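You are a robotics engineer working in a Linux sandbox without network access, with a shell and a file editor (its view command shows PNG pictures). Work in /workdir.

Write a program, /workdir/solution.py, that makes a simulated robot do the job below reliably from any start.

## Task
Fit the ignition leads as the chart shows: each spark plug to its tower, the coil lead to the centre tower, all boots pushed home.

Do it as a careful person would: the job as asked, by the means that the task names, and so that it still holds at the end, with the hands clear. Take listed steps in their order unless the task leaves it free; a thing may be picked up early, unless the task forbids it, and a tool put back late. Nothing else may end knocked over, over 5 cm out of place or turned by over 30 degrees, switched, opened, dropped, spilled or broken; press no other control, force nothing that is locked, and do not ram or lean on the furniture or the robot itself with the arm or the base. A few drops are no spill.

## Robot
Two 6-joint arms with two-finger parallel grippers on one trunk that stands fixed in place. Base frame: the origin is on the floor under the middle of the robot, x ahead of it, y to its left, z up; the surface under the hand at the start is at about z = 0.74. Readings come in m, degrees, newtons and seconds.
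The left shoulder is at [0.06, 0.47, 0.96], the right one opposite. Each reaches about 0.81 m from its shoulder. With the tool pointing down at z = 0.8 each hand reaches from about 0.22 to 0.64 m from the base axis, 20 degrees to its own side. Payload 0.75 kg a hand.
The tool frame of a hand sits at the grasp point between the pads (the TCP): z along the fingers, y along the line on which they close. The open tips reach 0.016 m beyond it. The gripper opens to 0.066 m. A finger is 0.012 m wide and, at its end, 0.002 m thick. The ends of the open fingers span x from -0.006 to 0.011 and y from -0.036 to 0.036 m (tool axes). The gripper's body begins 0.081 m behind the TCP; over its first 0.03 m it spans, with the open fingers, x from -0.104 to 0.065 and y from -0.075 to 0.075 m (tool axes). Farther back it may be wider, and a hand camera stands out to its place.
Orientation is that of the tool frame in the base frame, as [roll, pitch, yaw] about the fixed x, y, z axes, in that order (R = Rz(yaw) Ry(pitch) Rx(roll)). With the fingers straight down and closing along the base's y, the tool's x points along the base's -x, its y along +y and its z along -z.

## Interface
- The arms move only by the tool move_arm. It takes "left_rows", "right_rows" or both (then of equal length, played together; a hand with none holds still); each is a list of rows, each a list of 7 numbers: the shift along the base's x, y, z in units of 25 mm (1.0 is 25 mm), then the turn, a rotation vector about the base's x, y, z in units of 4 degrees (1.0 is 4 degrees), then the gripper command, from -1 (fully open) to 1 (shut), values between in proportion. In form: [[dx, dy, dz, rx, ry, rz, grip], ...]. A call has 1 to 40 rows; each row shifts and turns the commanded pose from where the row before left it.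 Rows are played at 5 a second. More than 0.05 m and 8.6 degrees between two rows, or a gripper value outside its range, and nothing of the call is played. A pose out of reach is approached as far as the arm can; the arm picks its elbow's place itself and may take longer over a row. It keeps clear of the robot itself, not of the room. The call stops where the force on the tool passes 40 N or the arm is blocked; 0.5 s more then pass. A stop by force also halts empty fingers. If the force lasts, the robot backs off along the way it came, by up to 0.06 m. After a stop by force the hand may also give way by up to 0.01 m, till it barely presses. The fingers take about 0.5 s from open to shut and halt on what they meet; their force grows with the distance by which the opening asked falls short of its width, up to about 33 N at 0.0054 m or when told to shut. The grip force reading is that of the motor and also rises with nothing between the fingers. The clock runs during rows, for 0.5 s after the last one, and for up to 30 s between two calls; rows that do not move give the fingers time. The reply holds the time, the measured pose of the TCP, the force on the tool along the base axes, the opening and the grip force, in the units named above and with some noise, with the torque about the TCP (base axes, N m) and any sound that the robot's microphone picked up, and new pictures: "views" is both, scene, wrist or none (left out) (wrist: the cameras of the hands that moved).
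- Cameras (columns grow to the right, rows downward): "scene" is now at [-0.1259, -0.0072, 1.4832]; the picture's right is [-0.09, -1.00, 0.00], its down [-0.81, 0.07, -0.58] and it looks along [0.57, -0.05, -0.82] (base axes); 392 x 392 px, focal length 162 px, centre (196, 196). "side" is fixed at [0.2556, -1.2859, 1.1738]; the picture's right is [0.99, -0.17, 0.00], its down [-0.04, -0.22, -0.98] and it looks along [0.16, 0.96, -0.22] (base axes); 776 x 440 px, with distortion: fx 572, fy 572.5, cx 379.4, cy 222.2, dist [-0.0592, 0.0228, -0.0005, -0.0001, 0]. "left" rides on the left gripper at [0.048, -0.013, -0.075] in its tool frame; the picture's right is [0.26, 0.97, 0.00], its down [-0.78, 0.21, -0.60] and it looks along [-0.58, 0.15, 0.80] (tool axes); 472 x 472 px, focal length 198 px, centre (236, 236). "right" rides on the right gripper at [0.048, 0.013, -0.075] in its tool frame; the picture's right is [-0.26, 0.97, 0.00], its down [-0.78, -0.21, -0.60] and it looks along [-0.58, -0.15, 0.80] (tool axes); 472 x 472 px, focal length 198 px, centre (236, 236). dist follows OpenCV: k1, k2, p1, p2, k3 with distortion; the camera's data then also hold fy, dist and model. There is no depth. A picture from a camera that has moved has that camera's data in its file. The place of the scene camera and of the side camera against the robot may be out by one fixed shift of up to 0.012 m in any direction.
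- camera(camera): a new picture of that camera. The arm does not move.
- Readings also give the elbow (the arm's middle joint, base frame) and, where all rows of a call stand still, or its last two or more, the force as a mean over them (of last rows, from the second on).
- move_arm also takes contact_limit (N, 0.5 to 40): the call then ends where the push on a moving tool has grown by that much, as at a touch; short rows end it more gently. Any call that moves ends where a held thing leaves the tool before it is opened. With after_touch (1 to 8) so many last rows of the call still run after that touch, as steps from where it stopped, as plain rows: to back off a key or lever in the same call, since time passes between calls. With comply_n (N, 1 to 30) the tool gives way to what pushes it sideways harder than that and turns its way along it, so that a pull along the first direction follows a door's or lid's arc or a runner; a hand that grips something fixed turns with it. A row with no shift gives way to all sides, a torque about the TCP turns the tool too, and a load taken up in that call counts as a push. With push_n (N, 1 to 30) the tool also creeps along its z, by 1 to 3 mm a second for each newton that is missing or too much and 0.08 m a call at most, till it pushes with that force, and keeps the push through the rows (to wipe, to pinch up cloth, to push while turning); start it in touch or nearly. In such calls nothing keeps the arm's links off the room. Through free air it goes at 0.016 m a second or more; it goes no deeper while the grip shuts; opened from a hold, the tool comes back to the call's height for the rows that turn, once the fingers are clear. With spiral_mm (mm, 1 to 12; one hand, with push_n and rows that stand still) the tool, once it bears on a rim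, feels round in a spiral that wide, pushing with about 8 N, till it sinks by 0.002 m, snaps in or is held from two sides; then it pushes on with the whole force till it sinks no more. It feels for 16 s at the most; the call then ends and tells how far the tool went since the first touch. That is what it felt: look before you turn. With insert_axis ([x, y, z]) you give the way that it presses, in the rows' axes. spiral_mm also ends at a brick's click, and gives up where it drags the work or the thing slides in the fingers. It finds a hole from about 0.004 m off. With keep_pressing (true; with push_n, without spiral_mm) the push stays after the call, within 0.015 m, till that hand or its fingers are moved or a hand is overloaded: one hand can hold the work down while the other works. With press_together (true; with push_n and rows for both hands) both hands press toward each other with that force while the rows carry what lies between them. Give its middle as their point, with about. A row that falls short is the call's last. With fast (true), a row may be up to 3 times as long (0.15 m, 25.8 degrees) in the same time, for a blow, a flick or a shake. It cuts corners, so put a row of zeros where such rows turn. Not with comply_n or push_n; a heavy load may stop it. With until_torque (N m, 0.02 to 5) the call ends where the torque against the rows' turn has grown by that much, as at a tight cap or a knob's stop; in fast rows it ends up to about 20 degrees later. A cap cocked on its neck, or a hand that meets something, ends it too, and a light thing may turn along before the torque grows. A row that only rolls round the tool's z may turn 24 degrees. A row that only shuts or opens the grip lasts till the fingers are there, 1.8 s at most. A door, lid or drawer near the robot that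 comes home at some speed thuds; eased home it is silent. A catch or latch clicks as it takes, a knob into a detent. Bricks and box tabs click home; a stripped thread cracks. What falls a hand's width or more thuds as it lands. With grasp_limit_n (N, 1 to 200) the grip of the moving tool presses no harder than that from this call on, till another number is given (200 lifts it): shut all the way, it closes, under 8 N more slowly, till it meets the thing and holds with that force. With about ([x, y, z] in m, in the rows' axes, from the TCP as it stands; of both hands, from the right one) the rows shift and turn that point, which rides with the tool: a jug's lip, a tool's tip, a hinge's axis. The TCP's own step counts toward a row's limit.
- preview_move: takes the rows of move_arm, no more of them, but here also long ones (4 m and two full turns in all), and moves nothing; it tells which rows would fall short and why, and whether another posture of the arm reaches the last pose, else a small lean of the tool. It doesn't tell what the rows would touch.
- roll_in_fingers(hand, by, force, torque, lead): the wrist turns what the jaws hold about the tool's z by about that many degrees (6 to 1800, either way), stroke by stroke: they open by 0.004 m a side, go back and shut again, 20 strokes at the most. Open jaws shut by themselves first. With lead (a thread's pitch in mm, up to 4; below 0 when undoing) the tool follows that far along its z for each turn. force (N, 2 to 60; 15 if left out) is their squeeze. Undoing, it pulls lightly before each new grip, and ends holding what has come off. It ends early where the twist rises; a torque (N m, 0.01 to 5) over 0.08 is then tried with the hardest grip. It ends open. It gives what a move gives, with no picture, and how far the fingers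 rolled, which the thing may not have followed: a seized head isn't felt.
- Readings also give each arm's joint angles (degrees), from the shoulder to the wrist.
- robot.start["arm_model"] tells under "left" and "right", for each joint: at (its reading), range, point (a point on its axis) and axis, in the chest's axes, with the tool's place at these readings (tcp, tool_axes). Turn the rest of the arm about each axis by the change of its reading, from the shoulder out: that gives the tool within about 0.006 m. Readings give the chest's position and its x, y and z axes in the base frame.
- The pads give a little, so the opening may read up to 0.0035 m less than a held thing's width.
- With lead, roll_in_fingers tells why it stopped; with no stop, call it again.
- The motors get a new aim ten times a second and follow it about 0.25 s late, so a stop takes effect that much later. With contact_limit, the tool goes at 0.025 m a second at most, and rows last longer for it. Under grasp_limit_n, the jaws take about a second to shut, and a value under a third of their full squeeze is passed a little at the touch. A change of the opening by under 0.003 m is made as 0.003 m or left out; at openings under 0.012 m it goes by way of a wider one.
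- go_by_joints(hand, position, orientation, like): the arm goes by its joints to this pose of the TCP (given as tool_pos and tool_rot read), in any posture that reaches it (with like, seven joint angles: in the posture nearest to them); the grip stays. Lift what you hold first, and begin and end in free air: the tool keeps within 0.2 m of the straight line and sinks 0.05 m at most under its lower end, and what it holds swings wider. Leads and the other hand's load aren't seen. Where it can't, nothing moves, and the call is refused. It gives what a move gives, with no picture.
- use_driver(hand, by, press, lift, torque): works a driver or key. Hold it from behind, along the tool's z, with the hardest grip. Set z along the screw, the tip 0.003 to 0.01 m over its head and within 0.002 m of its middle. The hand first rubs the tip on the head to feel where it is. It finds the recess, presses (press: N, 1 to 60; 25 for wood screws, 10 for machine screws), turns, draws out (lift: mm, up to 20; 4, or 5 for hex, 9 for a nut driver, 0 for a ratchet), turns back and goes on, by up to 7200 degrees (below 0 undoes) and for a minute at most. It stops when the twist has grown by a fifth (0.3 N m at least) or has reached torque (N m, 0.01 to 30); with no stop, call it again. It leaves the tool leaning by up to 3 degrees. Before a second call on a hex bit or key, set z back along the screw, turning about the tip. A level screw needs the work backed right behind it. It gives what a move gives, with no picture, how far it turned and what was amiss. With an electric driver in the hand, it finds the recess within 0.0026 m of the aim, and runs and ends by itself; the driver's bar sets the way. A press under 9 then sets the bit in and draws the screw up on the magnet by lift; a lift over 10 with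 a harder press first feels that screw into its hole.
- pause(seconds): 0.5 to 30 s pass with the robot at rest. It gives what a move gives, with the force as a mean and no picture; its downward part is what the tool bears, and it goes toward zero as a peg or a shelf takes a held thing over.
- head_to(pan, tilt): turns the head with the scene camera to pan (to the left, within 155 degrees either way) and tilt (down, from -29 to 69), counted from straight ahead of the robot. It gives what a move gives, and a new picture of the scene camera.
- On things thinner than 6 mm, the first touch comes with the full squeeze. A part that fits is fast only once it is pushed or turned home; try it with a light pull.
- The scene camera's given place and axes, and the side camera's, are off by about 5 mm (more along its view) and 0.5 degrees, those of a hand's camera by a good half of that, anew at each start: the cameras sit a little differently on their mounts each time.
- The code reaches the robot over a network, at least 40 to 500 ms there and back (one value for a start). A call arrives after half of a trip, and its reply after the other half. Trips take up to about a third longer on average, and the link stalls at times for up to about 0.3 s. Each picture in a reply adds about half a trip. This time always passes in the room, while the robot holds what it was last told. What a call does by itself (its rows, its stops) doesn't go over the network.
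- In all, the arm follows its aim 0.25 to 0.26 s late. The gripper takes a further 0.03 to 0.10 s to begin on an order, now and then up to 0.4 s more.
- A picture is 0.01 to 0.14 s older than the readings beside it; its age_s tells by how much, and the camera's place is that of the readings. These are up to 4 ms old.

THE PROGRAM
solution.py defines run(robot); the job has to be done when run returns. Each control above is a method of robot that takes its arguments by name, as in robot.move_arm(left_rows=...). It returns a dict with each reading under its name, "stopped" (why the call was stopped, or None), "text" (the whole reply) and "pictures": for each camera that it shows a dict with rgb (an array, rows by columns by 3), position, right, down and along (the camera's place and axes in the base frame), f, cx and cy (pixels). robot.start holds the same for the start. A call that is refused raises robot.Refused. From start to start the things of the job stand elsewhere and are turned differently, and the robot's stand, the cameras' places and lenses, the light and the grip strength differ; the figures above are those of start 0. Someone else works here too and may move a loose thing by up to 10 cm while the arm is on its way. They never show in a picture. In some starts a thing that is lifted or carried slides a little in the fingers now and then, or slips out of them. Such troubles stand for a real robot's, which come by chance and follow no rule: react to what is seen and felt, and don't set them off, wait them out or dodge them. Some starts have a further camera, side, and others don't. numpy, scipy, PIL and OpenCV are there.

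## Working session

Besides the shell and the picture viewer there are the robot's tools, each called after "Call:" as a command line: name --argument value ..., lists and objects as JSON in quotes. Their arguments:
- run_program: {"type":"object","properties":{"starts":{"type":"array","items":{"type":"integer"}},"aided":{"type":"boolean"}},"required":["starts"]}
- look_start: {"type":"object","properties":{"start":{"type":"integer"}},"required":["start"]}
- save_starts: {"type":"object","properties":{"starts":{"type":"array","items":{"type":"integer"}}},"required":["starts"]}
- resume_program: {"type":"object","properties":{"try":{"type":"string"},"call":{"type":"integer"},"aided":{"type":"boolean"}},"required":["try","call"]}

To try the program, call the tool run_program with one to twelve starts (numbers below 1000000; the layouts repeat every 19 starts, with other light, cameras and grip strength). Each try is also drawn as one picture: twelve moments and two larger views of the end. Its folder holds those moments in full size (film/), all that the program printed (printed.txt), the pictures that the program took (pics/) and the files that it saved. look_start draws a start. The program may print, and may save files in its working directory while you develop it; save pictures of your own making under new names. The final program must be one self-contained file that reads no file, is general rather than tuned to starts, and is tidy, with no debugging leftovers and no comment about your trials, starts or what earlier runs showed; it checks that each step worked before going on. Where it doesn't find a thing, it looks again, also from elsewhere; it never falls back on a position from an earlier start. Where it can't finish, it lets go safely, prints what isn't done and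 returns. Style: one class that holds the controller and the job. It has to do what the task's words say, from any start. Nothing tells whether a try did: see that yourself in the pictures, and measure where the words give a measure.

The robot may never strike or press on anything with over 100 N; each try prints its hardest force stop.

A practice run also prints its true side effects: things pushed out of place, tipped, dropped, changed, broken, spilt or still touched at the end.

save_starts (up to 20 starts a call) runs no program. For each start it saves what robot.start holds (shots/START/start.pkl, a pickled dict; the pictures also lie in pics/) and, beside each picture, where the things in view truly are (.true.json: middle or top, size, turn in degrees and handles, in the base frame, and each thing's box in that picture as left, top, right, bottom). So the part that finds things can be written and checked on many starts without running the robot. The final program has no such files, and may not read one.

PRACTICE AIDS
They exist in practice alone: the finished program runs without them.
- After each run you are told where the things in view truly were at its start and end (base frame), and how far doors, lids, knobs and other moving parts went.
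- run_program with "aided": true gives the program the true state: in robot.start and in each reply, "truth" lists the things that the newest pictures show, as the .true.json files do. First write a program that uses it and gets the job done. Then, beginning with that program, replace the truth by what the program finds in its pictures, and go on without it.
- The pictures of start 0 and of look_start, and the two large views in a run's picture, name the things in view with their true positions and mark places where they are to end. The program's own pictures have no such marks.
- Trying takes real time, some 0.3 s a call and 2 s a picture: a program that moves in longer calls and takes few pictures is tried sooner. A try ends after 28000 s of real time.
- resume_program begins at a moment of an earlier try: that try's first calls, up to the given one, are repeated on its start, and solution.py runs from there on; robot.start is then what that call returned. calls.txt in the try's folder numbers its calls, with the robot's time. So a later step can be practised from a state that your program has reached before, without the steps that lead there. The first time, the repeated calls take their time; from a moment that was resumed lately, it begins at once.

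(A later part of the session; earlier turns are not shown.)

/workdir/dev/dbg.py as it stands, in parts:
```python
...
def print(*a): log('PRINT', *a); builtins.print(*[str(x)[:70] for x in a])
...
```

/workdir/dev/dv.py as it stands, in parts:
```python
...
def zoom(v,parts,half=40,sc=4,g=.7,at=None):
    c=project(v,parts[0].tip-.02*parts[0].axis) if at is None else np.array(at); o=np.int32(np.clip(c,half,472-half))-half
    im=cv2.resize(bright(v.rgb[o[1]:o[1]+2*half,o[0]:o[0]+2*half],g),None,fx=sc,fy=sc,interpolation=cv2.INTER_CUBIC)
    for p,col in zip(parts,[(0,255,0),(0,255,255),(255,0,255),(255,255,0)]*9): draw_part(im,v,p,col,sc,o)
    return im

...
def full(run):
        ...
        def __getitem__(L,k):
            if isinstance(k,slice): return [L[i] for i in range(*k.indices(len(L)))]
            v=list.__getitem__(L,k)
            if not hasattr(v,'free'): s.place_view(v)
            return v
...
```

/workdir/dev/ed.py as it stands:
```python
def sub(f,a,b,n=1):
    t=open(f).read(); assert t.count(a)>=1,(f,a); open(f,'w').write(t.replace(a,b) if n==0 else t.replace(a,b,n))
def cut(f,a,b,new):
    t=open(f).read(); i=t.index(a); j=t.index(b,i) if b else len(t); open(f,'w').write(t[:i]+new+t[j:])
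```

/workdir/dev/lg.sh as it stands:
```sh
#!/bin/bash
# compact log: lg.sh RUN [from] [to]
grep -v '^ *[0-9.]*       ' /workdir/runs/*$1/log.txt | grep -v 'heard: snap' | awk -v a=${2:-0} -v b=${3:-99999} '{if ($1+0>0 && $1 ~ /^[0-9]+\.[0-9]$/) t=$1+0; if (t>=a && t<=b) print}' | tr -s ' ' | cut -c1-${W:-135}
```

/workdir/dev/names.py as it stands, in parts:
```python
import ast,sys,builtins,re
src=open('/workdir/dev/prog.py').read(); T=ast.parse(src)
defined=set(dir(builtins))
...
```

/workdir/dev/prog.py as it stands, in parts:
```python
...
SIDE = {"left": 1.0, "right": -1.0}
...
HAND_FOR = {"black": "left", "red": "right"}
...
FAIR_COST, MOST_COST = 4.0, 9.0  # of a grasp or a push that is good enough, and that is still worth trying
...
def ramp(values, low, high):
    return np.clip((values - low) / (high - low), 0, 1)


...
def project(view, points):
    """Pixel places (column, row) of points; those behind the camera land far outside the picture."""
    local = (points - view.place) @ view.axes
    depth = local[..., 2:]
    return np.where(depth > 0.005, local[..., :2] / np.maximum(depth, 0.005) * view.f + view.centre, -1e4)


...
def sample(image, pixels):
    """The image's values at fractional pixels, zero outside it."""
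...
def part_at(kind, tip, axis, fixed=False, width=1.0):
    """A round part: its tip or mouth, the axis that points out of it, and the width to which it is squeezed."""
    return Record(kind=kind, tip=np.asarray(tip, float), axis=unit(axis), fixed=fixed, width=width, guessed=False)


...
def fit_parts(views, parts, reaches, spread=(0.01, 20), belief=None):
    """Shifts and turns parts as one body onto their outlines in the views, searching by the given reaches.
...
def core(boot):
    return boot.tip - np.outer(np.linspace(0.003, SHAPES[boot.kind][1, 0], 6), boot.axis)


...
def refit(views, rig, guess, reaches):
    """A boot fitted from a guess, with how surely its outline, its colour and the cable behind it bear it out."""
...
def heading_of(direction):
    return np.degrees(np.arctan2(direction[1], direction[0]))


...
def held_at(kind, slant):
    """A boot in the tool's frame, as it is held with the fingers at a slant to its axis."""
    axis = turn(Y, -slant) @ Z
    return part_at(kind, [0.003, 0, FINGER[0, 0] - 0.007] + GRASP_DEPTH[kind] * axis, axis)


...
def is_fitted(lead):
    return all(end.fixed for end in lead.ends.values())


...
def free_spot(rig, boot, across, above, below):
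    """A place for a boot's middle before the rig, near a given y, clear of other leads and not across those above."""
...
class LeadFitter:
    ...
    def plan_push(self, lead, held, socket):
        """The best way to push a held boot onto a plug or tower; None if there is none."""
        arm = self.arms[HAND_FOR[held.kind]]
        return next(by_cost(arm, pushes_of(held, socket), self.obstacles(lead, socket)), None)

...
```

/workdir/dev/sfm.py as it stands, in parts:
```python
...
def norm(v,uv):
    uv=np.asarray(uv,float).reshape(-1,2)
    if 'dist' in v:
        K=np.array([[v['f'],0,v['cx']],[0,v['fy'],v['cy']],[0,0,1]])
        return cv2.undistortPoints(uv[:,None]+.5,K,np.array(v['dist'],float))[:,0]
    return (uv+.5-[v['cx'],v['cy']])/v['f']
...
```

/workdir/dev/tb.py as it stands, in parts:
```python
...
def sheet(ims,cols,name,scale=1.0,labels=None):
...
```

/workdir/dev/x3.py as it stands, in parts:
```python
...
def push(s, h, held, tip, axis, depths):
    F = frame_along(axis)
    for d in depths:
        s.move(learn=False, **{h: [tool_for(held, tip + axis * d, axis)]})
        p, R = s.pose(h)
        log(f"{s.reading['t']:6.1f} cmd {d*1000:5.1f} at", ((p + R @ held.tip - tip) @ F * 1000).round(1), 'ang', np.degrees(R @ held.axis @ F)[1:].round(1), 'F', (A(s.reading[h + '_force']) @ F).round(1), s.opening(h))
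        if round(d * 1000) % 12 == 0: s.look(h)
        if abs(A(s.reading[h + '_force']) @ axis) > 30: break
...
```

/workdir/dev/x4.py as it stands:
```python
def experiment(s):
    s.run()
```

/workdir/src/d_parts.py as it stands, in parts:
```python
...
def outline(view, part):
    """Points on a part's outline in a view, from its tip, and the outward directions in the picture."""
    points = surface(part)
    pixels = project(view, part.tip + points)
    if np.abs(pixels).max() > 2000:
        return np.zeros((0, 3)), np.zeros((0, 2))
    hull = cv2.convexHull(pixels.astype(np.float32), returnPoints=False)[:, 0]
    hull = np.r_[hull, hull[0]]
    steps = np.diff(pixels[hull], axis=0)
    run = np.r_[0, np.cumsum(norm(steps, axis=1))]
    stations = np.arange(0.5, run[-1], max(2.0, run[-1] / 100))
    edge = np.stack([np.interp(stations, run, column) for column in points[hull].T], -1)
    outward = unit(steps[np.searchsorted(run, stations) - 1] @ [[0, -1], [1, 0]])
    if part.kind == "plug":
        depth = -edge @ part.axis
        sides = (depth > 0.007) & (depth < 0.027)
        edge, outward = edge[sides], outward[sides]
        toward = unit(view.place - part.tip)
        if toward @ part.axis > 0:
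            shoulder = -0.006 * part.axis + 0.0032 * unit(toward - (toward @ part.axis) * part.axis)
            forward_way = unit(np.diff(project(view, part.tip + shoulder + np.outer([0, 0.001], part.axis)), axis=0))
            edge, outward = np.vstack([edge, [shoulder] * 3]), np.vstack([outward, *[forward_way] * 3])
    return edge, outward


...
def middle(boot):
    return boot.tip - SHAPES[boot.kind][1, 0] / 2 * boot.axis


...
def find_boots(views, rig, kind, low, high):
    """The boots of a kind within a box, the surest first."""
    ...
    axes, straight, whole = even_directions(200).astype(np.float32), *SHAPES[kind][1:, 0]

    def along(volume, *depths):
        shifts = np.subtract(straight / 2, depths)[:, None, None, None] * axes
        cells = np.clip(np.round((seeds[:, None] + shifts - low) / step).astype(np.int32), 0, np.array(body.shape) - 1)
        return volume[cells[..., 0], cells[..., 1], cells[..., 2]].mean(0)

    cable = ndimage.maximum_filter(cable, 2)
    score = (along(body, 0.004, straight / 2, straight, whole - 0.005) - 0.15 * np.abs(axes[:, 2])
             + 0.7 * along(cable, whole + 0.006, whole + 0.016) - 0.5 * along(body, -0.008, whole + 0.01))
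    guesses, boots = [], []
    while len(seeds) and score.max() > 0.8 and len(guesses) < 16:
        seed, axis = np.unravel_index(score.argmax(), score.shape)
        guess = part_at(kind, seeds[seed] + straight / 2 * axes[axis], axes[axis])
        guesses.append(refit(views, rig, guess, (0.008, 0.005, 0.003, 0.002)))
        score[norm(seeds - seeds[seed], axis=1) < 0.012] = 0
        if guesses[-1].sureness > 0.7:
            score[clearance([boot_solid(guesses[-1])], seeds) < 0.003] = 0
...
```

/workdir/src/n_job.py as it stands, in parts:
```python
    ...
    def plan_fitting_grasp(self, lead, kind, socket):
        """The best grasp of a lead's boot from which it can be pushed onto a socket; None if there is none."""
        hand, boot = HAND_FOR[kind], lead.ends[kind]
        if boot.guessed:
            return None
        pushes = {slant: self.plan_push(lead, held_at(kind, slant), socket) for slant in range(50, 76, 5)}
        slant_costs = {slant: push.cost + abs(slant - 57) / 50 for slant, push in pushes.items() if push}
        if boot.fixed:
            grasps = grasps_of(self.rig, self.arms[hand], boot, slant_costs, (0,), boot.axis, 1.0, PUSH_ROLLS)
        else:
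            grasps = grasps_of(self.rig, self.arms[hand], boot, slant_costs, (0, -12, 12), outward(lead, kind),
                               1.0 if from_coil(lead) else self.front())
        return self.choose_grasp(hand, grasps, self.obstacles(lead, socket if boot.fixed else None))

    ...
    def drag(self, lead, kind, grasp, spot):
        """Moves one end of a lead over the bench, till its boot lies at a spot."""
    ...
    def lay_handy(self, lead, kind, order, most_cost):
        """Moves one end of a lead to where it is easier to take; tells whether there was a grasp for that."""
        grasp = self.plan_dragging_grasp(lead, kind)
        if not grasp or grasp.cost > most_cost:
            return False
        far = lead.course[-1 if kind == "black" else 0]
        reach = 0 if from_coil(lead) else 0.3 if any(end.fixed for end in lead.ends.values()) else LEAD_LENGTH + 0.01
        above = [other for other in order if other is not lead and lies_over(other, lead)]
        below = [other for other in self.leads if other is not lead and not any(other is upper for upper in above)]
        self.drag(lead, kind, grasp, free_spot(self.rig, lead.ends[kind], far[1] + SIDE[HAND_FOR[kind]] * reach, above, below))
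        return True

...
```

Call:
run_program --starts '[10,16,14,11,13,0]' --aided true

```text
start 10: the program ran to its end; ended at 987 s after 626 calls; force stops 0; side effects: none; picture: runs/017_start10/film.png
truly, at the start (base frame, m): plug lead middle [0.326, 0.088, 0.745]; plug boot middle [0.34, 0.358, 0.749], turned -3.0 degrees; tower boot middle [0.311, -0.173, 0.75], turned 177.0 degrees; plug lead middle [0.354, -0.013, 0.745]; plug boot middle [0.354, 0.257, 0.749], turned 0.0 degrees; tower boot middle [0.354, -0.275, 0.75], turned -180.0 degrees; plug lead middle [0.38, 0.104, 0.749]; plug boot middle [0.437, 0.344, 0.749], turned 7.0 degrees; tower boot middle [0.203, -0.05, 0.705], turned -55.0 degrees; plug lead middle [0.359, -0.011, 0.754]; plug boot middle [0.387, 0.252, 0.749], turned 164.0 degrees; tower boot middle [0.408, -0.264, 0.751], turned -171.0 degrees; coil lead middle [0.439, -0.386, 0.753]; tower boot middle [0.374, -0.327, 0.75], turned 88.0 degrees
truly, at the end (base frame, m): plug lead middle [0.37, -0.16, 0.908]; plug boot middle [0.457, -0.06, 0.817], turned -112.0 degrees; tower boot middle [0.518, -0.243, 0.882], turned -150.0 degrees; plug lead middle [0.369, -0.097, 0.89]; plug boot middle [0.457, 0.03, 0.817], turned -135.0 degrees; tower boot middle [0.517, -0.197, 0.882], turned 169.0 degrees; plug lead middle [0.374, -0.063, 0.863]; plug boot middle [0.457, 0.12, 0.817], turned -80.0 degrees; tower boot middle [0.484, -0.243, 0.849], turned 108.0 degrees; plug lead middle [0.413, 0.002, 0.843]; plug boot middle [0.457, 0.21, 0.817], turned 79.0 degrees; tower boot middle [0.484, -0.196, 0.849], turned -32.0 degrees; coil lead middle [0.448, -0.293, 0.832]; tower boot middle [0.501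, -0.221, 0.866], turned 154.0 degrees
Setback: the two boots are not of one lead
All leads are fitted and home.

start 16: the program ran to its end; ended at 905 s after 636 calls; force stops 1, the hardest at 40 N; side effects: none; picture: runs/017_start16/film.png
truly, at the start (base frame, m): plug lead middle [0.32, 0.094, 0.745]; plug boot middle [0.336, 0.364, 0.749], turned -3.0 degrees; tower boot middle [0.304, -0.167, 0.75], turned 177.0 degrees; plug lead middle [0.359, -0.023, 0.745]; plug boot middle [0.36, 0.247, 0.749], turned 0.0 degrees; tower boot middle [0.358, -0.285, 0.75], turned 180.0 degrees; plug lead middle [0.403, 0.15, 0.748]; plug boot middle [0.484, 0.393, 0.749], turned -3.0 degrees; tower boot middle [0.222, -0.016, 0.728], turned 72.0 degrees; plug lead middle [0.45, -0.096, 0.745]; plug boot middle [0.42, 0.173, 0.749], turned 6.0 degrees; tower boot middle [0.483, -0.356, 0.75], turned -169.0 degrees; coil lead middle [0.425, -0.399, 0.753]; tower boot middle [0.327, -0.361, 0.75], turned 97.0 degrees
truly, at the end (base frame, m): plug lead middle [0.371, -0.16, 0.911]; plug boot middle [0.457, -0.06, 0.817], turned -109.0 degrees; tower boot middle [0.518, -0.244, 0.883], turned -149.0 degrees; plug lead middle [0.369, -0.096, 0.892]; plug boot middle [0.457, 0.03, 0.817], turned -120.0 degrees; tower boot middle [0.517, -0.197, 0.882], turned 165.0 degrees; plug lead middle [0.374, -0.062, 0.864]; plug boot middle [0.457, 0.12, 0.817], turned -135.0 degrees; tower boot middle [0.484, -0.243, 0.849], turned 137.0 degrees; plug lead middle [0.398, 0.001, 0.847]; plug boot middle [0.457, 0.21, 0.817], turned -133.0 degrees; tower boot middle [0.484, -0.196, 0.849], turned -113.0 degrees; coil lead middle [0.447, -0.294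, 0.835]; tower boot middle [0.501, -0.221, 0.866], turned 153.0 degrees
Setback: the right hand has no good hold
All leads are fitted and home.

start 14: the program ran to its end; ended at 751 s after 588 calls; force stops 0; side effects: none; picture: runs/017_start14/film.png
truly, at the start (base frame, m): plug lead middle [0.301, 0.024, 0.745]; plug boot middle [0.301, 0.294, 0.749], turned 0.0 degrees; tower boot middle [0.3, -0.238, 0.75], turned 180.0 degrees; plug lead middle [0.354, -0.013, 0.745]; plug boot middle [0.354, 0.257, 0.749], turned 0.0 degrees; tower boot middle [0.354, -0.275, 0.75], turned -180.0 degrees; plug lead middle [0.429, 0.074, 0.745]; plug boot middle [0.413, 0.343, 0.749], turned 3.0 degrees; tower boot middle [0.447, -0.188, 0.75], turned -176.0 degrees; plug lead middle [0.391, -0.013, 0.747]; plug boot middle [0.36, 0.254, 0.768], turned 32.0 degrees; tower boot middle [0.404, -0.274, 0.75], turned -179.0 degrees; coil lead middle [0.444, -0.409, 0.753]; tower boot middle [0.356, -0.377, 0.75], turned 95.0 degrees
truly, at the end (base frame, m): plug lead middle [0.367, -0.158, 0.906]; plug boot middle [0.457, -0.06, 0.817], turned -108.0 degrees; tower boot middle [0.516, -0.243, 0.882], turned 175.0 degrees; plug lead middle [0.369, -0.096, 0.892]; plug boot middle [0.457, 0.03, 0.817], turned -118.0 degrees; tower boot middle [0.517, -0.197, 0.882], turned 160.0 degrees; plug lead middle [0.393, 0.003, 0.849]; plug boot middle [0.457, 0.21, 0.817], turned -135.0 degrees; tower boot middle [0.484, -0.196, 0.849], turned -150.0 degrees; plug lead middle [0.372, -0.062, 0.864]; plug boot middle [0.457, 0.12, 0.817], turned -138.0 degrees; tower boot middle [0.484, -0.242, 0.849], turned -176.0 degrees; coil lead middle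 [0.446, -0.293, 0.833]; tower boot middle [0.5, -0.221, 0.866], turned 151.0 degrees
All leads are fitted and home.

start 11: the program ran to its end; ended at 952 s after 617 calls; force stops 0; side effects: none; picture: runs/017_start11/film.png
truly, at the start (base frame, m): plug lead middle [0.314, 0.155, 0.745]; plug boot middle [0.324, 0.425, 0.749], turned -2.0 degrees; tower boot middle [0.305, -0.107, 0.75], turned 178.0 degrees; plug lead middle [0.338, -0.029, 0.746]; plug boot middle [0.389, 0.236, 0.755], turned -17.0 degrees; tower boot middle [0.315, -0.289, 0.75], turned 176.0 degrees; plug lead middle [0.42, 0.154, 0.745]; plug boot middle [0.371, 0.42, 0.749], turned 10.0 degrees; tower boot middle [0.468, -0.103, 0.75], turned -170.0 degrees; plug lead middle [0.381, 0.07, 0.745]; plug boot middle [0.283, 0.32, 0.75], turned 26.0 degrees; tower boot middle [0.454, -0.181, 0.75], turned -165.0 degrees; coil lead middle [0.449, -0.411, 0.753]; tower boot middle [0.366, -0.375, 0.75], turned 91.0 degrees
truly, at the end (base frame, m): plug lead middle [0.368, -0.161, 0.905]; plug boot middle [0.457, -0.06, 0.817], turned -109.0 degrees; tower boot middle [0.518, -0.243, 0.882], turned -157.0 degrees; plug lead middle [0.411, 0.01, 0.848]; plug boot middle [0.457, 0.21, 0.817], turned -155.0 degrees; tower boot middle [0.484, -0.196, 0.85], turned -162.0 degrees; plug lead middle [0.389, -0.055, 0.853]; plug boot middle [0.457, 0.12, 0.817], turned -136.0 degrees; tower boot middle [0.484, -0.244, 0.85], turned -176.0 degrees; plug lead middle [0.369, -0.095, 0.885]; plug boot middle [0.457, 0.03, 0.817], turned -128.0 degrees; tower boot middle [0.517, -0.197, 0.882], turned 155.0 degrees; coil lead middle [0.447, -0.289, 0.837]; tower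 boot middle [0.5, -0.22, 0.866], turned 149.0 degrees
Setback: stopped in row 3 (right hand): the held thing left the tool; 
All leads are fitted and home.

start 13: the program ran to its end; ended at 1200 s after 707 calls; force stops 0; side effects: none; picture: runs/017_start13/film.png
truly, at the start (base frame, m): plug lead middle [0.319, 0.12, 0.745]; plug boot middle [0.316, 0.39, 0.749], turned 0.0 degrees; tower boot middle [0.321, -0.142, 0.75], turned -179.0 degrees; plug lead middle [0.353, -0.013, 0.745]; plug boot middle [0.337, 0.256, 0.749], turned 8.0 degrees; tower boot middle [0.354, -0.275, 0.75], turned 180.0 degrees; plug lead middle [0.375, 0.093, 0.754]; plug boot middle [0.402, 0.348, 0.753], turned -178.0 degrees; tower boot middle [0.471, -0.137, 0.751], turned -142.0 degrees; plug lead middle [0.412, 0.043, 0.745]; plug boot middle [0.368, 0.307, 0.749], turned 20.0 degrees; tower boot middle [0.42, -0.218, 0.75], turned -177.0 degrees; coil lead middle [0.412, -0.38, 0.753]; tower boot middle [0.311, -0.326, 0.75], turned 92.0 degrees
truly, at the end (base frame, m): plug lead middle [0.368, -0.161, 0.904]; plug boot middle [0.457, -0.06, 0.817], turned -111.0 degrees; tower boot middle [0.518, -0.243, 0.882], turned 177.0 degrees; plug lead middle [0.369, -0.094, 0.887]; plug boot middle [0.457, 0.03, 0.817], turned -116.0 degrees; tower boot middle [0.517, -0.197, 0.882], turned 164.0 degrees; plug lead middle [0.403, 0.003, 0.842]; plug boot middle [0.457, 0.21, 0.817], turned 144.0 degrees; tower boot middle [0.484, -0.196, 0.849], turned -149.0 degrees; plug lead middle [0.373, -0.063, 0.861]; plug boot middle [0.457, 0.12, 0.817], turned -135.0 degrees; tower boot middle [0.484, -0.243, 0.849], turned -176.0 degrees; coil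 lead middle [0.447, -0.293, 0.834]; tower boot middle [0.501, -0.22, 0.866], turned 151.0 degrees
Setback: a black boot is no longer where it was seen
Setback: a black boot is no longer where it was seen
Setback: a black boot is no longer where it was seen
Setback: a black boot is no longer where it was seen
Setback: a black boot is no longer where it was seen
Setback: the left hand holds its boot so that it cannot be pushed home
Setback: a black boot is no longer where it was seen
All leads are fitted and home.

start 0: the program ran to its end; ended at 841 s after 608 calls; force stops 0; side effects: none; picture: runs/017_start0/film.png
truly, at the start (base frame, m): plug lead middle [0.322, 0.073, 0.745]; plug boot middle [0.337, 0.343, 0.749], turned -3.0 degrees; tower boot middle [0.308, -0.189, 0.75], turned 177.0 degrees; plug lead middle [0.446, -0.1, 0.745]; plug boot middle [0.454, 0.17, 0.749], turned -2.0 degrees; tower boot middle [0.438, -0.362, 0.75], turned 178.0 degrees; plug lead middle [0.478, 0.061, 0.745]; plug boot middle [0.48, 0.332, 0.749], turned 0.0 degrees; tower boot middle [0.476, -0.201, 0.75], turned 180.0 degrees; plug lead middle [0.402, 0.092, 0.745]; plug boot middle [0.387, 0.362, 0.749], turned 3.0 degrees; tower boot middle [0.416, -0.169, 0.75], turned -177.0 degrees; coil lead middle [0.444, -0.413, 0.753]; tower boot middle [0.352, -0.38, 0.75], turned 88.0 degrees
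truly, at the end (base frame, m): plug lead middle [0.37, -0.161, 0.908]; plug boot middle [0.457, -0.06, 0.817], turned -108.0 degrees; tower boot middle [0.518, -0.243, 0.883], turned -151.0 degrees; plug lead middle [0.401, 0.001, 0.847]; plug boot middle [0.457, 0.21, 0.817], turned 133.0 degrees; tower boot middle [0.484, -0.196, 0.849], turned -97.0 degrees; plug lead middle [0.415, -0.065, 0.851]; plug boot middle [0.457, 0.12, 0.817], turned -80.0 degrees; tower boot middle [0.485, -0.243, 0.849], turned 66.0 degrees; plug lead middle [0.369, -0.097, 0.888]; plug boot middle [0.457, 0.03, 0.817], turned -129.0 degrees; tower boot middle [0.517, -0.196, 0.882], turned -156.0 degrees; coil lead middle [0.451, -0.287, 0.836]; tower boot middle [0.501, -0.22, 0.866], turned 150.0 degrees
All leads are fitted and home.
```

```bash
cd /workdir && cp -r src src_ok17 && for r in 10 11 13; do echo == $r; W=120 dev/lg.sh 017_start$r | grep -v "held \|PUSH\|SIGHT\|STOCK\|plan [rb]\|PRESS.*snapped True" | head -50; done
```

```text
== 10
 74.7 plan drag b[350 266 745]h90e-2s0.82 (np.float64(3.8), 'b[350 266 745]h90e-2s0.82') 1s
 74.7 FIT the lead of plug 1
 74.7 PICK left b[350 266 745]h90e-2s0.82 cost 4.2 slant 75 head 90 roll 8 front 0.359
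 74.7 PICK right r[412 -267 750]h-70e4s0.93 cost 0.2 slant 50 head -70 roll 0 front 0.396
 131.3 TUG 448 -> 525 [ 2. -2. 1.] [0. 2. 0.]
PRINT Setback: the two boots are not of one lead
 167.0 FIT the lead of plug 1
 167.0 PICK left b[395 258 747]h73e4s0.91 cost 0.6 slant 60 head 73 roll 0 front 0.385
 167.0 PICK right r[407 -254 750]h-59e1s0.95 cost 0.2 slant 50 head -59 roll 0 front 0.384
 218.2 TUG 424 -> 485 [ 2. -6. -3.] [ 3. 6. -3.]
 320.6 plan drag r[198 -55 700]h-150e-31s0.63 (np.float64(5.0), 'c[292 -9 748]h-146e-13s0.00') 1s
 320.6 DRAG r[198 -55 700]h-150e-31s0.63 -> [383 -186 749]
 320.6 PICK right c[292 -9 748]h-146e-13s0.00 cost 5.0 slant 85 head 34 roll 0 front 0.288
 390.3 plan drag r[374 -185 749]h-90e2s0.93 (np.float64(3.3), 'r[374 -185 749]h-90e2s0.93') 1s
 390.3 FIT the lead of plug 2
 390.3 PICK left b[444 354 744]h78e-1s0.95 cost 1.3 slant 65 head 78 roll 0 front 0.300
 390.3 PICK right r[374 -185 749]h-90e2s0.93 cost 4.0 slant 50 head -90 roll -8 front 0.300
 440.4 TUG 460 -> 489 [ 5. -6. -3.] [ 5. 8. -3.]
 547.4 plan drag b[350 263 746]h86e-2s0.88 (np.float64(3.8), 'b[350 263 746]h86e-2s0.88') 1s
 547.4 FIT the lead of plug 3
 547.4 PICK left b[350 263 746]h86e-2s0.88 cost 4.4 slant 59 head 73 roll 8 front 0.264
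 547.4 PICK right r[355 -281 750]h-92e-0s0.94 cost 1.1 slant 70 head -92 roll 0 front 0.264
 595.8 TUG 466 -> 489 [ 2. -9. 1.] [-2. 4. 1.]
 707.7 FIT the coil lead
 707.7 PICK right r[372 -324 750]h176e3s0.91 cost 0.5 slant 55 head 176 roll 0 front 0.413
 816.7 FIT the lead of plug 4
 816.7 PICK left b[334 372 745]h85e-0s0.93 cost 2.0 slant 60 head 85 roll 0 front 0.245
 816.7 PICK right r[314 -173 749]h-91e1s0.93 cost 1.4 slant 55 head -91 roll 0 front 0.245
 866.0 TUG 461 -> 494 [ 3. -9. -3.] [ 1. 9. -1.]
PRINT All leads are fitted and home.
== 11
 74.3 FIT the lead of plug 1
 74.3 PICK left b[387 244 753]h71e-1s0.87 cost 0.8 slant 55 head 72 roll -16 front 0.364
 74.3 PICK right r[313 -295 749]h-93e-2s0.93 cost 0.2 slant 50 head -93 roll 0 front 0.315
 122.8 TUG 454 -> 487 [-0. -4. -3.] [ 4. 8. -3.]
 230.4 plan drag r[466 -108 749]h-78e-2s0.95 (np.float64(6.0), 'r[466 -108 749]h-78e-2s0.95') 1s
 230.4 DRAG r[466 -108 749]h-78e-2s0.95 -> [383 -111 749]
 230.4 PICK right r[466 -108 749]h-78e-2s0.95 cost 6.0 slant 93 head 67 roll -15 front 0.295
 295.4 plan drag r[465 -111 749]h-96e-2s0.79 (np.float64(3.5), 'r[465 -111 749]h-96e-2s0.79') 1s
 295.4 DRAG r[465 -111 749]h-96e-2s0.79 -> [383 -118 749]
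 295.4 PICK right r[465 -111 749]h-96e-2s0.79 cost 3.5 slant 105 head 84 roll -16 front 0.289
 362.8 FIT the lead of plug 2
 362.8 PICK left b[367 420 746]h101e0s0.93 cost 0.8 slant 60 head 101 roll 0 front 0.289
 362.8 PICK right r[382 -119 749]h-95e-2s0.95 cost 2.0 slant 65 head -95 roll 0 front 0.289
 410.7 TUG 462 -> 490 [ 2. -4. 0.] [ 7. 11. -3.]
 527.2 FIT the lead of plug 3
 527.2 PICK left b[276 328 747]h120e-2s0.92 cost 0.3 slant 65 head 120 roll 0 front 0.252
 527.2 PICK right r[453 -186 749]h-75e1s0.85 cost 2.7 slant 75 head -75 roll 8 front 0.252
 582.0 TUG 474 -> 489 [ 1. -2. 1.] [ 1. 14. -3.]
 682.2 FIT the coil lead
 682.2 PICK right r[358 -374 750]h-179e1s0.97 cost 0.5 slant 55 head -179 roll 0 front 0.398
 782.9 FIT the lead of plug 4
 782.9 PICK left b[321 433 746]h88e0s0.93 cost 1.0 slant 65 head 88 roll 0 front 0.245
 782.9 PICK right r[302 -112 749]h-91e0s0.93 cost 1.4 slant 55 head -91 roll 0 front 0.245
 831.1 TUG 461 -> 495 [ 0. -9. 3.] [ 3. 14. -4.]
PRINT All leads are fitted and home.
== 13
 75.2 FIT the lead of plug 1
 75.2 PICK left b[399 359 752]h66e-10s0.88 cost 0.0 slant 55 head 66 roll 0 front 0.387
 75.2 PICK right r[475 -135 753]h-49e-4s0.95 cost 2.6 slant 60 head -50 roll 16 front 0.442
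 119.8 TUG 431 -> 483 [ 4. -7. -4.] [ 2. 7. -4.]
 222.8 FIT the lead of plug 2
 222.8 PICK left b[361 317 749]h110e-1s0.93 cost 0.7 slant 70 head 110 roll 0 front 0.295
 222.8 PICK right r[422 -218 752]h-87e1s0.96 cost 1.6 slant 50 head -87 roll 0 front 0.295
 269.2 TUG 458 -> 485 [ 4. -6. -3.] [ 6. 10. -3.]
 368.1 FIT the lead of plug 3
 368.1 PICK left b[331 266 749]h99e-0s0.94 cost 2.9 slant 75 head 99 roll 8 front 0.259
 368.1 PICK right r[357 -277 752]h-88e-2s0.93 cost 0.8 slant 75 head -88 roll 0 front 0.259
 418.1 TUG 471 -> 489 [ 4. -8. -2.] [2. 7. 1.]
 528.6 FIT the coil lead
 528.6 PICK right r[309 -322 752]h180e2s0.97 cost 0.5 slant 55 head 180 roll 0 front 0.350
 630.7 FIT the lead of plug 4
 630.7 PICK left b[309 401 749]h91e-0s0.93 cost 1.6 slant 65 head 91 roll 0 front 0.245
 630.7 PICK right r[321 -144 753]h-90e3s0.87 cost 1.4 slant 55 head -90 roll 0 front 0.245
PRINT Setback: a black boot is no longer where it was seen
 681.3 FIT the lead of plug 4
 681.3 PICK left b[309 401 749]h91e2s0.93 cost 1.7 slant 55 head 91 roll 0 front 0.245
 681.3 PICK right r[321 -144 753]h-90e2s0.89 cost 1.7 slant 65 head -90 roll 0 front 0.245
PRINT Setback: a black boot is no longer where it was seen
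 732.5 FIT the lead of plug 4
 732.5 PICK left b[309 401 749]h91e0s0.94 cost 2.1 slant 61 head 103 roll -0 front 0.245
 732.5 PICK right r[321 -144 752]h-89e1s0.89 cost 2.0 slant 55 head -89 roll -8 front 0.245
PRINT Setback: a black boot is no longer where it was seen
 782.7 FIT the lead of plug 4
 782.7 PICK left b[309 401 749]h91e0s0.93 cost 2.3 slant 66 head 79 roll 0 front 0.245
 782.7 PICK right r[321 -144 753]h-90e3s0.86 cost 2.1 slant 75 head -90 roll 0 front 0.245
PRINT Setback: a black boot is no longer where it was seen
 831.0 FIT the lead of plug 4
 831.0 PICK left b[309 401 749]h91e2s0.92 cost 2.6 slant 51 head 103 roll -0 front 0.245
 831.0 PICK right r[321 -144 752]h-90e3s0.90 cost 2.2 slant 66 head -78 roll -1 front 0.245
PRINT Setback: a black boot is no longer where it was seen
 881.2 FIT the lead of plug 4
 881.2 PICK left b[309 401 749]h91e1s0.95 cost 2.5 slant 70 head 103 roll -0 front 0.245
 881.2 PICK right r[321 -144 752]h-89e1s0.86 cost 2.3 slant 65 head -89 roll -8 front 0.245
 934.5 TUG 470 -> 490 [ 4. -5. -3.] [ 3. 10. -3.]
PRINT Setback: the left hand holds its boot so that it cannot be pushed home
 992.1 FIT the lead of plug 4
 992.1 PICK left b[307 398 749]h106e1s0.94 cost 2.4 slant 61 head 118 roll -0 front 0.245
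 992.1 PICK right r[320 -140 752]h-82e2s0.89 cost 2.1 slant 75 head -82 roll 0 front 0.245
PRINT Setback: a black boot is no longer where it was seen
1040.7 FIT the lead of plug 4
1040.7 PICK left b[307 398 749]h106e2s0.91 cost 2.6 slant 51 head 118 roll -0 front 0.245
1040.7 PICK right r[320 -140 752]h-83e3s0.92 cost 2.4 slant 70 head -71 roll -1 front 0.245
1085.6 TUG 458 -> 484 [ 1. -4. 2.] [ 3. 11. -3.]
PRINT All leads are fitted and home.
```

```bash
cd /workdir && cat > dev/t.py <<'EOF'
from dv import *
s,V=full('017_start13')
raw=[list.__getitem__(V,i) for i in range(len(V))]
ims=[];lab=[]
for v in raw:
    if v.tag=='pick' and v.hand=='left' and v.t>300:
        v=V[v.n]; k=max(i for i,(ns,L) in enumerate(s.stocks) if ns[0]<v.n)
        B=min((l.ends['black'] for l in s.stocks[k][1]),key=lambda b:norm(b.tip-v.tool[0])); B.guessed=False
        N=fit_parts([v],[B],(0.005,0.003,0.002),spread=(0.002,4))[0]
        print(v.n,v.t,round(N.found,2),N.seen,sample(v.colour,project(v,core(N)))[:,1].round(2), (N.tip-B.tip).round(4))
        if len(ims)<4: ims.append(zoom(v,[B,N],half=80,sc=2,g=1)); lab.append(v.n)
for v in raw:
    if v.tag=='sightW' and v.hand=='left' and 930<v.t<990:
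        v=V[v.n]; ims.append(cv2.resize(v.rgb,(320,320))); lab.append(v.n)
sheet(ims,3,'a',labels=lab)
EOF
cd dev && python3 t.py; awk '$1>=920 && $1<=960' ../runs/017_start13/log.txt | tr -s ' ' | grep -i "held\|sight" | cut -c1-140
```

```text
96 391.4 0.85 100 [0.35 0.34 0.35 0.38 0.39 0.42] [ 0.001  -0.0028  0.0025]
153 653.5 0.36 93 [0.29 0.28 0.33 0.27 0.3  0.26] [-0.0006  0.0011 -0.0019]
169 704.9 0.35 86 [0.3  0.37 0.28 0.25 0.24 0.22] [-0.0001 -0.0001 -0.0011]
185 755.0 0.25 100 [0.25 0.28 0.29 0.27 0.29 0.28] [-0.     -0.0011  0.0007]
201 803.9 0.37 95 [0.3  0.3  0.27 0.24 0.28 0.31] [-0.0007 -0.0005 -0.0001]
217 853.2 0.36 86 [0.36 0.33 0.33 0.27 0.25 0.22] [ 0.0003 -0.0005 -0.0005]
233 903.1 0.46 100 [0.37 0.29 0.32 0.34 0.31 0.32] [-0.0005  0.0006 -0.0017]
251 1012.3 0.37 95 [0.29 0.31 0.32 0.33 0.28 0.23] [-0.0001 -0.0008  0.0003]
267 1061.2 0.5 84 [0.39 0.36 0.31 0.31 0.26 0.25] [ 0.0004 -0.0011 -0.0001]
 927.2 held left [4.2 0.0 8.3] slant 70 0.017
 927.2 held right [5.1 0.0 10.6] slant 65 0.013
 945.7 SIGHT l [5.8 5.9] slant 76 moved [-2.5 -4.8] f0.68 true [3 -6 -4] tilt -3
```

View /workdir/v/a.png

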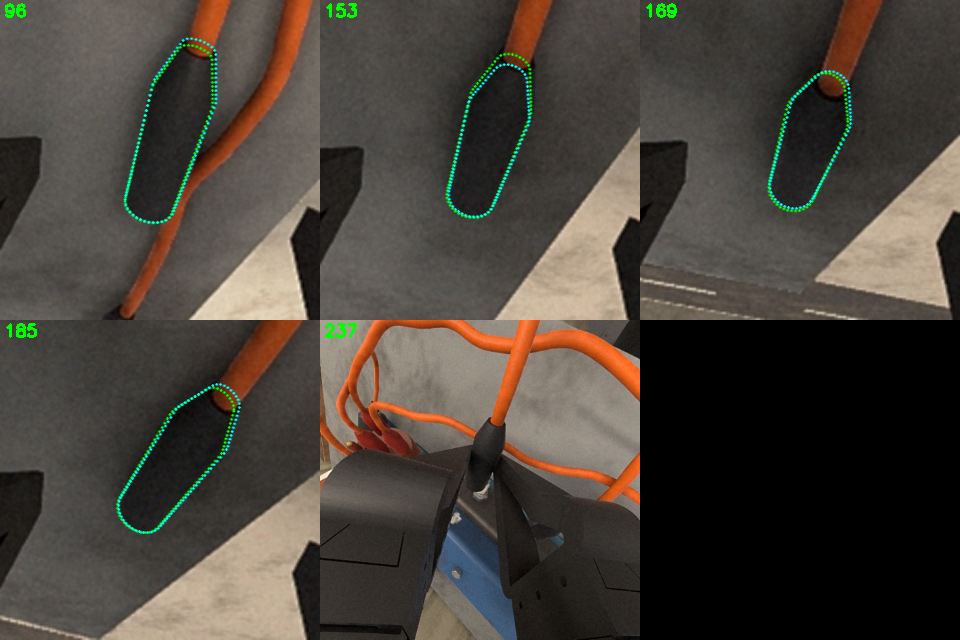

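```bash
cd /workdir && python3 - <<'EOF'
import sys; sys.path.insert(0,'/workdir/dev')
from ed import *
f='src/d_parts.py'
sub(f,'''    if part.kind == "plug":
        contrast *= colours[:, 5:-3, 2] < colours[:, 3:-5, 2]
    fitting = like[:, :-8] * (1 - (0.3 if part.kind == "plug" else 0.8) * like[:, 8:])
''','''    alike_beyond = 0.8 * like[:, 8:]
    if part.kind == "plug":
        contrast *= colours[:, 5:-3, 2] < colours[:, 3:-5, 2]
        alike_beyond = 0.3 * like[:, 8:]
    if part.kind == "black":  # a bench in shadow is dark too, but less so
        alike_beyond *= ramp(colours[:, 8:, 1] / (colours[:, :-8, 1] + 0.02), 1.45, 1.1)
    fitting = like[:, :-8] * (1 - alike_beyond)
''')
EOF
dev/build.sh x4.py; cd dev; python3 t.py; cd ..;  W=140 dev/lg.sh 017_start16 | grep -v "PUSH\|STOCK\|plan [rb]" | grep -B7 -A3 "PRINT S\|reply" | head -40
```

```text
96 391.4 0.89 100 [0.35 0.34 0.35 0.38 0.39 0.42] [ 0.0009 -0.0027  0.0024]
153 653.5 0.84 100 [0.29 0.31 0.33 0.28 0.26 0.31] [-0.0003 -0.0008  0.0002]
169 704.9 0.76 86 [0.3  0.36 0.28 0.25 0.25 0.22] [-0.0001  0.0001 -0.0012]
185 755.0 0.8 100 [0.24 0.27 0.3  0.27 0.27 0.27] [-0.0001 -0.0012  0.0008]
201 803.9 0.85 95 [0.29 0.3  0.27 0.24 0.28 0.3 ] [-0.0006 -0.0005  0.    ]
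217 853.2 0.77 86 [0.36 0.34 0.33 0.27 0.24 0.23] [ 0.0003 -0.0011 -0.0002]
233 903.1 0.89 100 [0.36 0.3  0.33 0.35 0.32 0.38] [ 0.0002 -0.0021  0.0014]
251 1012.3 0.84 95 [0.29 0.31 0.32 0.32 0.27 0.23] [-0.0002 -0.0008  0.0003]
267 1061.2 0.79 85 [0.38 0.35 0.31 0.32 0.28 0.25] [ 0.0004 -0.0017  0.0003]
 65.4 plan drag b[409 -591 894]h-84e-40GUESS None 0s
 65.4 plan drag r[477 -352 754]h60e-53s0.88 (np.float64(2.7), 'r[477 -352 754]h60e-53s0.88') 1s
 65.4 DRAG r[477 -352 754]h60e-53s0.88 -> [381 -1070 749]
 65.4 PICK right r[477 -352 754]h60e-53s0.88 cost 2.7 slant 54 head 21 roll -19 front 0.475
 95.1 held right [7.1 0.0 2.4] slant 42 0.0048
PRINT Setback: the right hand has no good hold
 123.4 plan drag r[213 -19 725]h-152e-20s0.82 (np.float64(4.3), 'c[285 21 747]h-151e-8s0.00') 1s
 123.4 DRAG r[213 -19 725]h-152e-20s0.82 -> [327 -115 749]
 123.4 PICK right c[285 21 747]h-151e-8s0.00 cost 4.3 slant 85 head 29 roll 0 front 0.286
--
 251.6 FIT the lead of plug 1
 251.6 PICK left b[411 140 747]h86e-1s0.94 cost 2.1 slant 57 head 74 roll -8 front 0.395
 251.6 PICK right r[377 -401 752]h-88e1s0.92 cost 0.6 slant 55 head -88 roll 8 front 0.369
 288.5 held left [4.1 0.0 14.2] slant 57 0.0169
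 288.5 held right [4.0 0.0 8.4] slant 55 0.0144
 293.8 TUG 452 -> 484 [ 4. -10. -3.] [ 4. 5. -4.]
 304.5 SIGHT l [3.8 14.4] slant 54 moved [0.3 1.6] f0.64 true [6 1 3] tilt 2
 327.9 [reply] stopped in row 1 (left hand): the force on the tool passed its limit at 40 N (the readings are from after the stop); the comm
 328.7 PRESS left from -6 to 30.4 on True snapped True 23:6 24:9 25:12 !
 339.3 SIGHT r [3.5 7.6] slant 53 moved [-0.0 -0.5] f0.61 true [0 -0 3] tilt 2
 364.4 PRESS right from -7 to 16.0 on True snapped True 11:6 13:9 12:12 12:15 17:18 !
```

```bash
cd /workdir && cat > dev/t2.py <<'EOF'
from dv import *
import prog, importlib.util
s,V=full('017_start13')
for k,job in ((0,0),(1,1),(2,2),(3,3),(4,4)):
    s.leads=s.stocks[k][1]; J=s.jobs[job]
    for kind,so in J.sockets.items():
        P=[s.plan_push(None if k<0 else [l for l in s.leads if not is_fitted(l)][0],held_at(kind,sl),so) for sl in range(40,91,5)]
        print(job,kind[0],*[f'{p.cost:.1f}/{p.roll}' if p else '--' for p in P])
EOF
cd dev; python3 t2.py
```

```text
0 b 0.0/0 0.0/0 0.0/0 0.0/0 0.0/0 0.0/0 0.0/0 0.0/0 0.0/0 7.3/0 --
0 r 0.0/0 0.0/0 0.1/10 0.3/35 1.2/45 5.0/45 6.8/45 -- -- -- --
1 b 0.0/0 0.0/0 0.0/0 0.0/0 0.0/0 0.0/0 0.0/0 0.0/0 0.0/0 8.0/-10 --
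1 r 0.0/0 0.0/0 0.1/-10 0.2/20 0.5/50 0.5/50 0.6/55 0.6/55 0.6/60 0.9/55 5.1/55
2 b 0.0/0 0.0/0 0.0/0 0.0/0 0.0/0 0.1/-5 0.1/-10 0.1/-15 0.9/-20 -- --
2 r 0.0/0 0.0/0 0.0/0 0.1/10 0.2/20 0.2/25 0.3/30 0.3/35 4.8/40 -- --
3 r 0.5/45 0.5/45 0.5/45 0.5/45 0.5/45 0.5/45 0.5/45 0.6/45 0.6/45 0.6/45 0.8/45
4 b 1.5/-15 1.5/-20 1.5/-20 1.6/-25 1.0/-25 0.9/-30 1.1/-35 -- -- -- --
4 r 0.0/0 0.0/0 0.0/0 0.0/0 0.1/10 0.2/20 0.2/25 0.3/35 0.4/40 0.5/45 0.5/50
```

```bash
cd /workdir && grep -A8 "STOCK 0" runs/017_start16/log.txt | cut -c1-110; cat > dev/t.py <<'EOF'
from dv import *
s,V=full('017_start16')
views=[V[n] for n in s.stocks[0][0]]
T=part_at('red',[.486,-.376,.75],[.19,-.98,0])
N=refit(views,s.rig,T,(0.008,0.005,0.003,0.002)); print(N.tip,N.axis,N.found,N.seen,N.sureness)
B=[l.ends['red'] for l in s.stocks[0][1] if norm(l.ends['red'].tip-T.tip)<.04][0]; print(B.tip,B.axis,B.found,B.seen)
ims=[zoom(v,[N,B],half=30,sc=4) for v in views if sample(v.free,project(v,N.tip[None]))[0]>.5]
sheet(ims,4,'a')
EOF
cd dev && python3 t.py
```

```text
  65.4 STOCK 0 cpu 14s views 24 - 35
           1 b[356 252 747]h89e-1s0.95 r[355 -292 748]h-88e-3s0.93
           0 b[479 399 747]h87e0s0.95 r[213 -19 725]h-151e-19s0.82
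           1 b[331 370 748]h87e0s0.90 r[301 -173 748]h-93e-0s0.94
           3 c[527 -364 779]h0e-0F r[318 -362 748]h-174e1s0.97
          40 b[415 178 747]h96e-2s0.95 r[493 -364 740]h-72e-2GUESS
          40 b[409 -591 894]h-84e-40GUESS r[477 -352 754]h60e-53s0.88
  65.4    plan b[409 -591 894]h-84e-40GUESS None
  65.4    plan r[477 -352 754]h60e-53s0.88 None
[ 0.4857 -0.3751  0.7449] [ 0.2468 -0.9633 -0.1054] 0.840772 84 0.8169403076171875Traceback (most recent call last):
  File "/workdir/dev/t.py", line 6, in <module>
    B=[l.ends['red'] for l in s.stocks[0][1] if norm(l.ends['red'].tip-T.tip)<.04][0]; print(B.tip,B.axis,B.found,B.seen)
                                                                                                          ^^^^^^^
AttributeError: 'types.SimpleNamespace' object has no attribute 'found'
```

View /workdir/v/a.png

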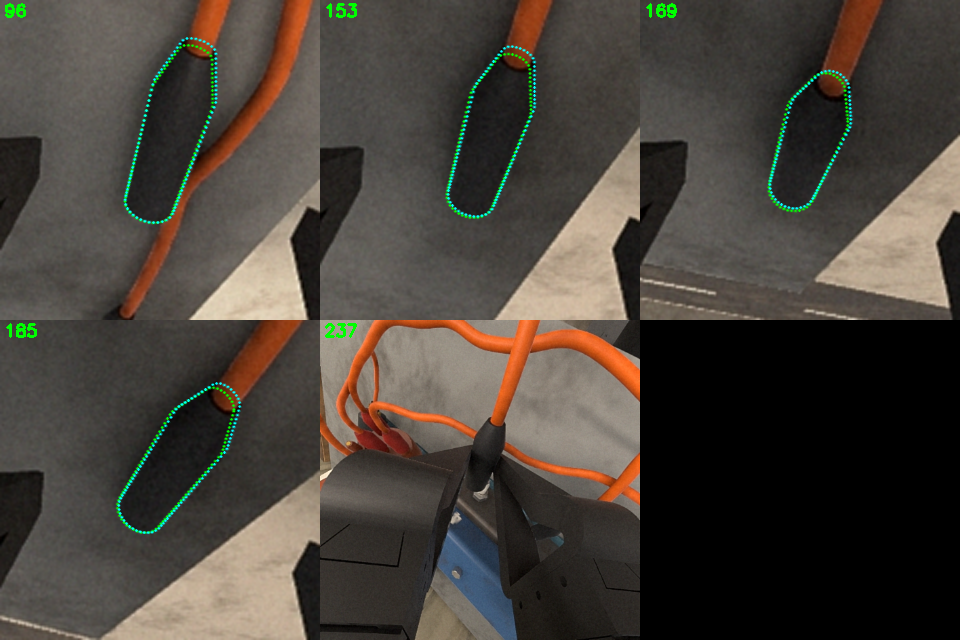

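```bash
cd /workdir/dev && sed -i "s/<.04\]\[0\]/<.04 and not l.ends['red'].guessed][0]/" t.py && python3 t.py
```

```text
[ 0.4857 -0.3751  0.7449] [ 0.2468 -0.9633 -0.1054] 0.840772 84 0.8169403076171875
[ 0.4812 -0.3451  0.7427] [ 0.2989  0.5167 -0.8023] 0.88359505 75
```

View /workdir/v/a.png

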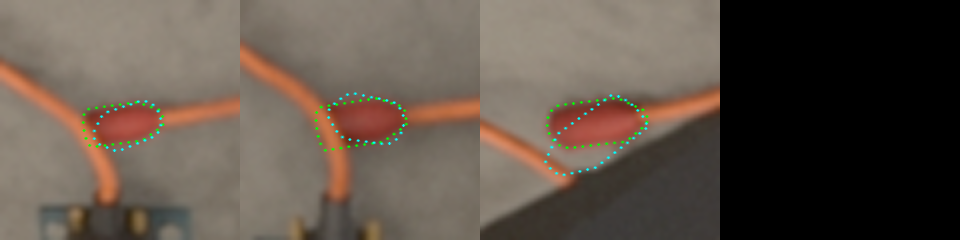

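```bash
cd /workdir && awk '$1>=322 && $1<=329' runs/017_start16/log.txt | tr -s ' ' | cut -c1-110; python3 - <<'EOF'
import sys; sys.path.insert(0,'/workdir/dev')
from ed import *
f='src/d_parts.py'
sub(f,'''    score = (along(body, 0.004, straight / 2, straight, whole - 0.005) - 0.15 * np.abs(axes[:, 2])
''','''    steepness = np.outer(np.where(np.abs(seeds[:, 2] - rig.head[2] - 0.01) < 0.012, 0.8, 0.15), np.abs(axes[:, 2]))
    score = (along(body, 0.004, straight / 2, straight, whole - 0.005) - steepness
''')
f='src/n_job.py'
sub(f,'''        pushes = {slant: self.plan_push(lead, held_at(kind, slant), socket) for slant in range(50, 76, 5)}
        slant_costs = {slant: push.cost + abs(slant - 57) / 50 for slant, push in pushes.items() if push}
''','''        pushes = {slant: self.plan_push(lead, held_at(kind, slant), socket) for slant in range(45, 81, 5)}
        costs = {slant: push.cost if push else MOST_COST for slant, push in pushes.items()}
        slant_costs = {slant: costs[slant] + 0.15 * max(costs[slant - 5], costs[slant + 5]) + abs(slant - 57) / 50
                       for slant in range(50, 76, 5)}
''')
sub(f,'''        self.drag(lead, kind, grasp, free_spot(self.rig, lead.ends[kind], far[1] + SIDE[HAND_FOR[kind]] * reach, above, below))
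''','''        side = SIDE[HAND_FOR[kind]]
        across = self.rig.centre + side * np.clip(side * (far[1] - self.rig.centre) + reach, 0.03, 0.4)
        self.drag(lead, kind, grasp, free_spot(self.rig, lead.ends[kind], across, above, below))
''')
EOF
dev/build.sh x4.py; cat > dev/t.py <<'EOF'
from dv import *
import sys
def bd(b): return f"{b.kind[0]}{np.int32(middle(b)*1000)}h{heading_of(b.axis):.0f}e{np.degrees(np.arcsin(b.axis[2])):.0f}s{b.sureness:.2f}"
for run,k in (('017_start16',0),('017_start10',0),('017_start14',0),('017_start11',0)):
    s,V=full(run); views=[V[n] for n in s.stocks[k][0]]
    low, high = s.rig.head + [-0.3, -0.62, -0.12], s.rig.head + [0.16, 0.5, 0.22]
    for kind in HAND_FOR: print(run,*map(bd,find_boots(views,s.rig,kind,low,high)))
EOF
cd dev; python3 t.py | tr -s ' '
```

```text
 322.6 lean 9N mouth [23.6 -0.4 0.9] F [-24. 7. -1.] op 0.0168
 323.4 sight l [3.5 13.8] slant 56 moved [0.1 -0.1] f0.68 true [5 1 2] tilt 0
 324.3 lean 12N mouth [25.2 -0.7 1.1] F [-23. 7. -0.] op 0.0168
 325.1 lean 12N mouth [26.9 -0.3 0.9] F [-22. 4. -0.] op 0.0168
 325.9 [reply] None ['heard: snap']
 325.9 lean 12N mouth [27.9 -0.3 0.9] F [-22. 4. -0.] op 0.0168
 326.7 lean 18N mouth [30.7 -0.4 0.8] F [-26. 4. 0.] op 0.0168
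 327.9 [reply] stopped in row 1 (left hand): the force on the tool passed its limit at 40 N (the readings are 
 327.9 lean 21N mouth [30.4 -0.9 0.5] F [-4. 1. 2.] op 0.0169
 328.7 lean 0N mouth [30.4 -0.8 0.6] F [-3. 0. 0.] op 0.0169
 328.7 PRESS left from -6 to 30.4 on True snapped True 23:6 24:9 25:12 !
017_start16 b[355 252 746]h89e-1s0.95 b[414 178 747]h96e-1s0.95 b[479 399 746]h87e0s0.95 b[330 369 747]h87e1s0.93
017_start16 r[ 318 -362 747]h-174e1s0.97 r[ 300 -173 748]h-93e-0s0.94 r[ 354 -291 747]h-88e-3s0.93 r[ 476 -352 754]h60e-53s0.88 r[212 -18 725]h-151e-19s0.82
017_start10 b[336 367 745]h87e-0s0.92 b[432 353 744]h97e-1s0.91 b[385 260 745]h74e-0s0.86 b[346 264 747]h101e5s0.67
017_start10 r[ 371 -324 749]h178e1s0.97 r[ 412 -266 750]h-71e5s0.95 r[ 311 -177 749]h-93e1s0.95 r[ 356 -278 750]h-86e-2s0.95 r[198 -51 701]h-152e-30s0.63
017_start14 b[409 355 748]h93e-1s0.94 b[298 304 748]h91e-0s0.93 b[357 265 768]h98e8s0.77 b[351 268 748]h90e-1s0.75 b[345 262 766]h96e-0s0.51
017_start14 r[ 358 -372 748]h-174e0s0.97 r[ 361 -275 748]h-80e-9s0.97 r[ 452 -186 749]h-88e4s0.96 r[ 410 -273 749]h-88e-1s0.95 r[ 305 -238 749]h-90e1s0.94
017_start11 b[276 327 747]h121e-2s0.94 b[320 433 746]h88e-0s0.94 b[366 428 745]h101e1s0.93 b[387 243 753]h72e-1s0.89
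017_start11 r[ 358 -373 749]h-179e1s0.97 r[ 453 -185 748]h-74e-0s0.95 r[ 302 -112 749]h-92e0s0.95 r[ 466 -107 748]h-78e-1s0.95 r[ 312 -294 749]h-93e-2s0.93
```

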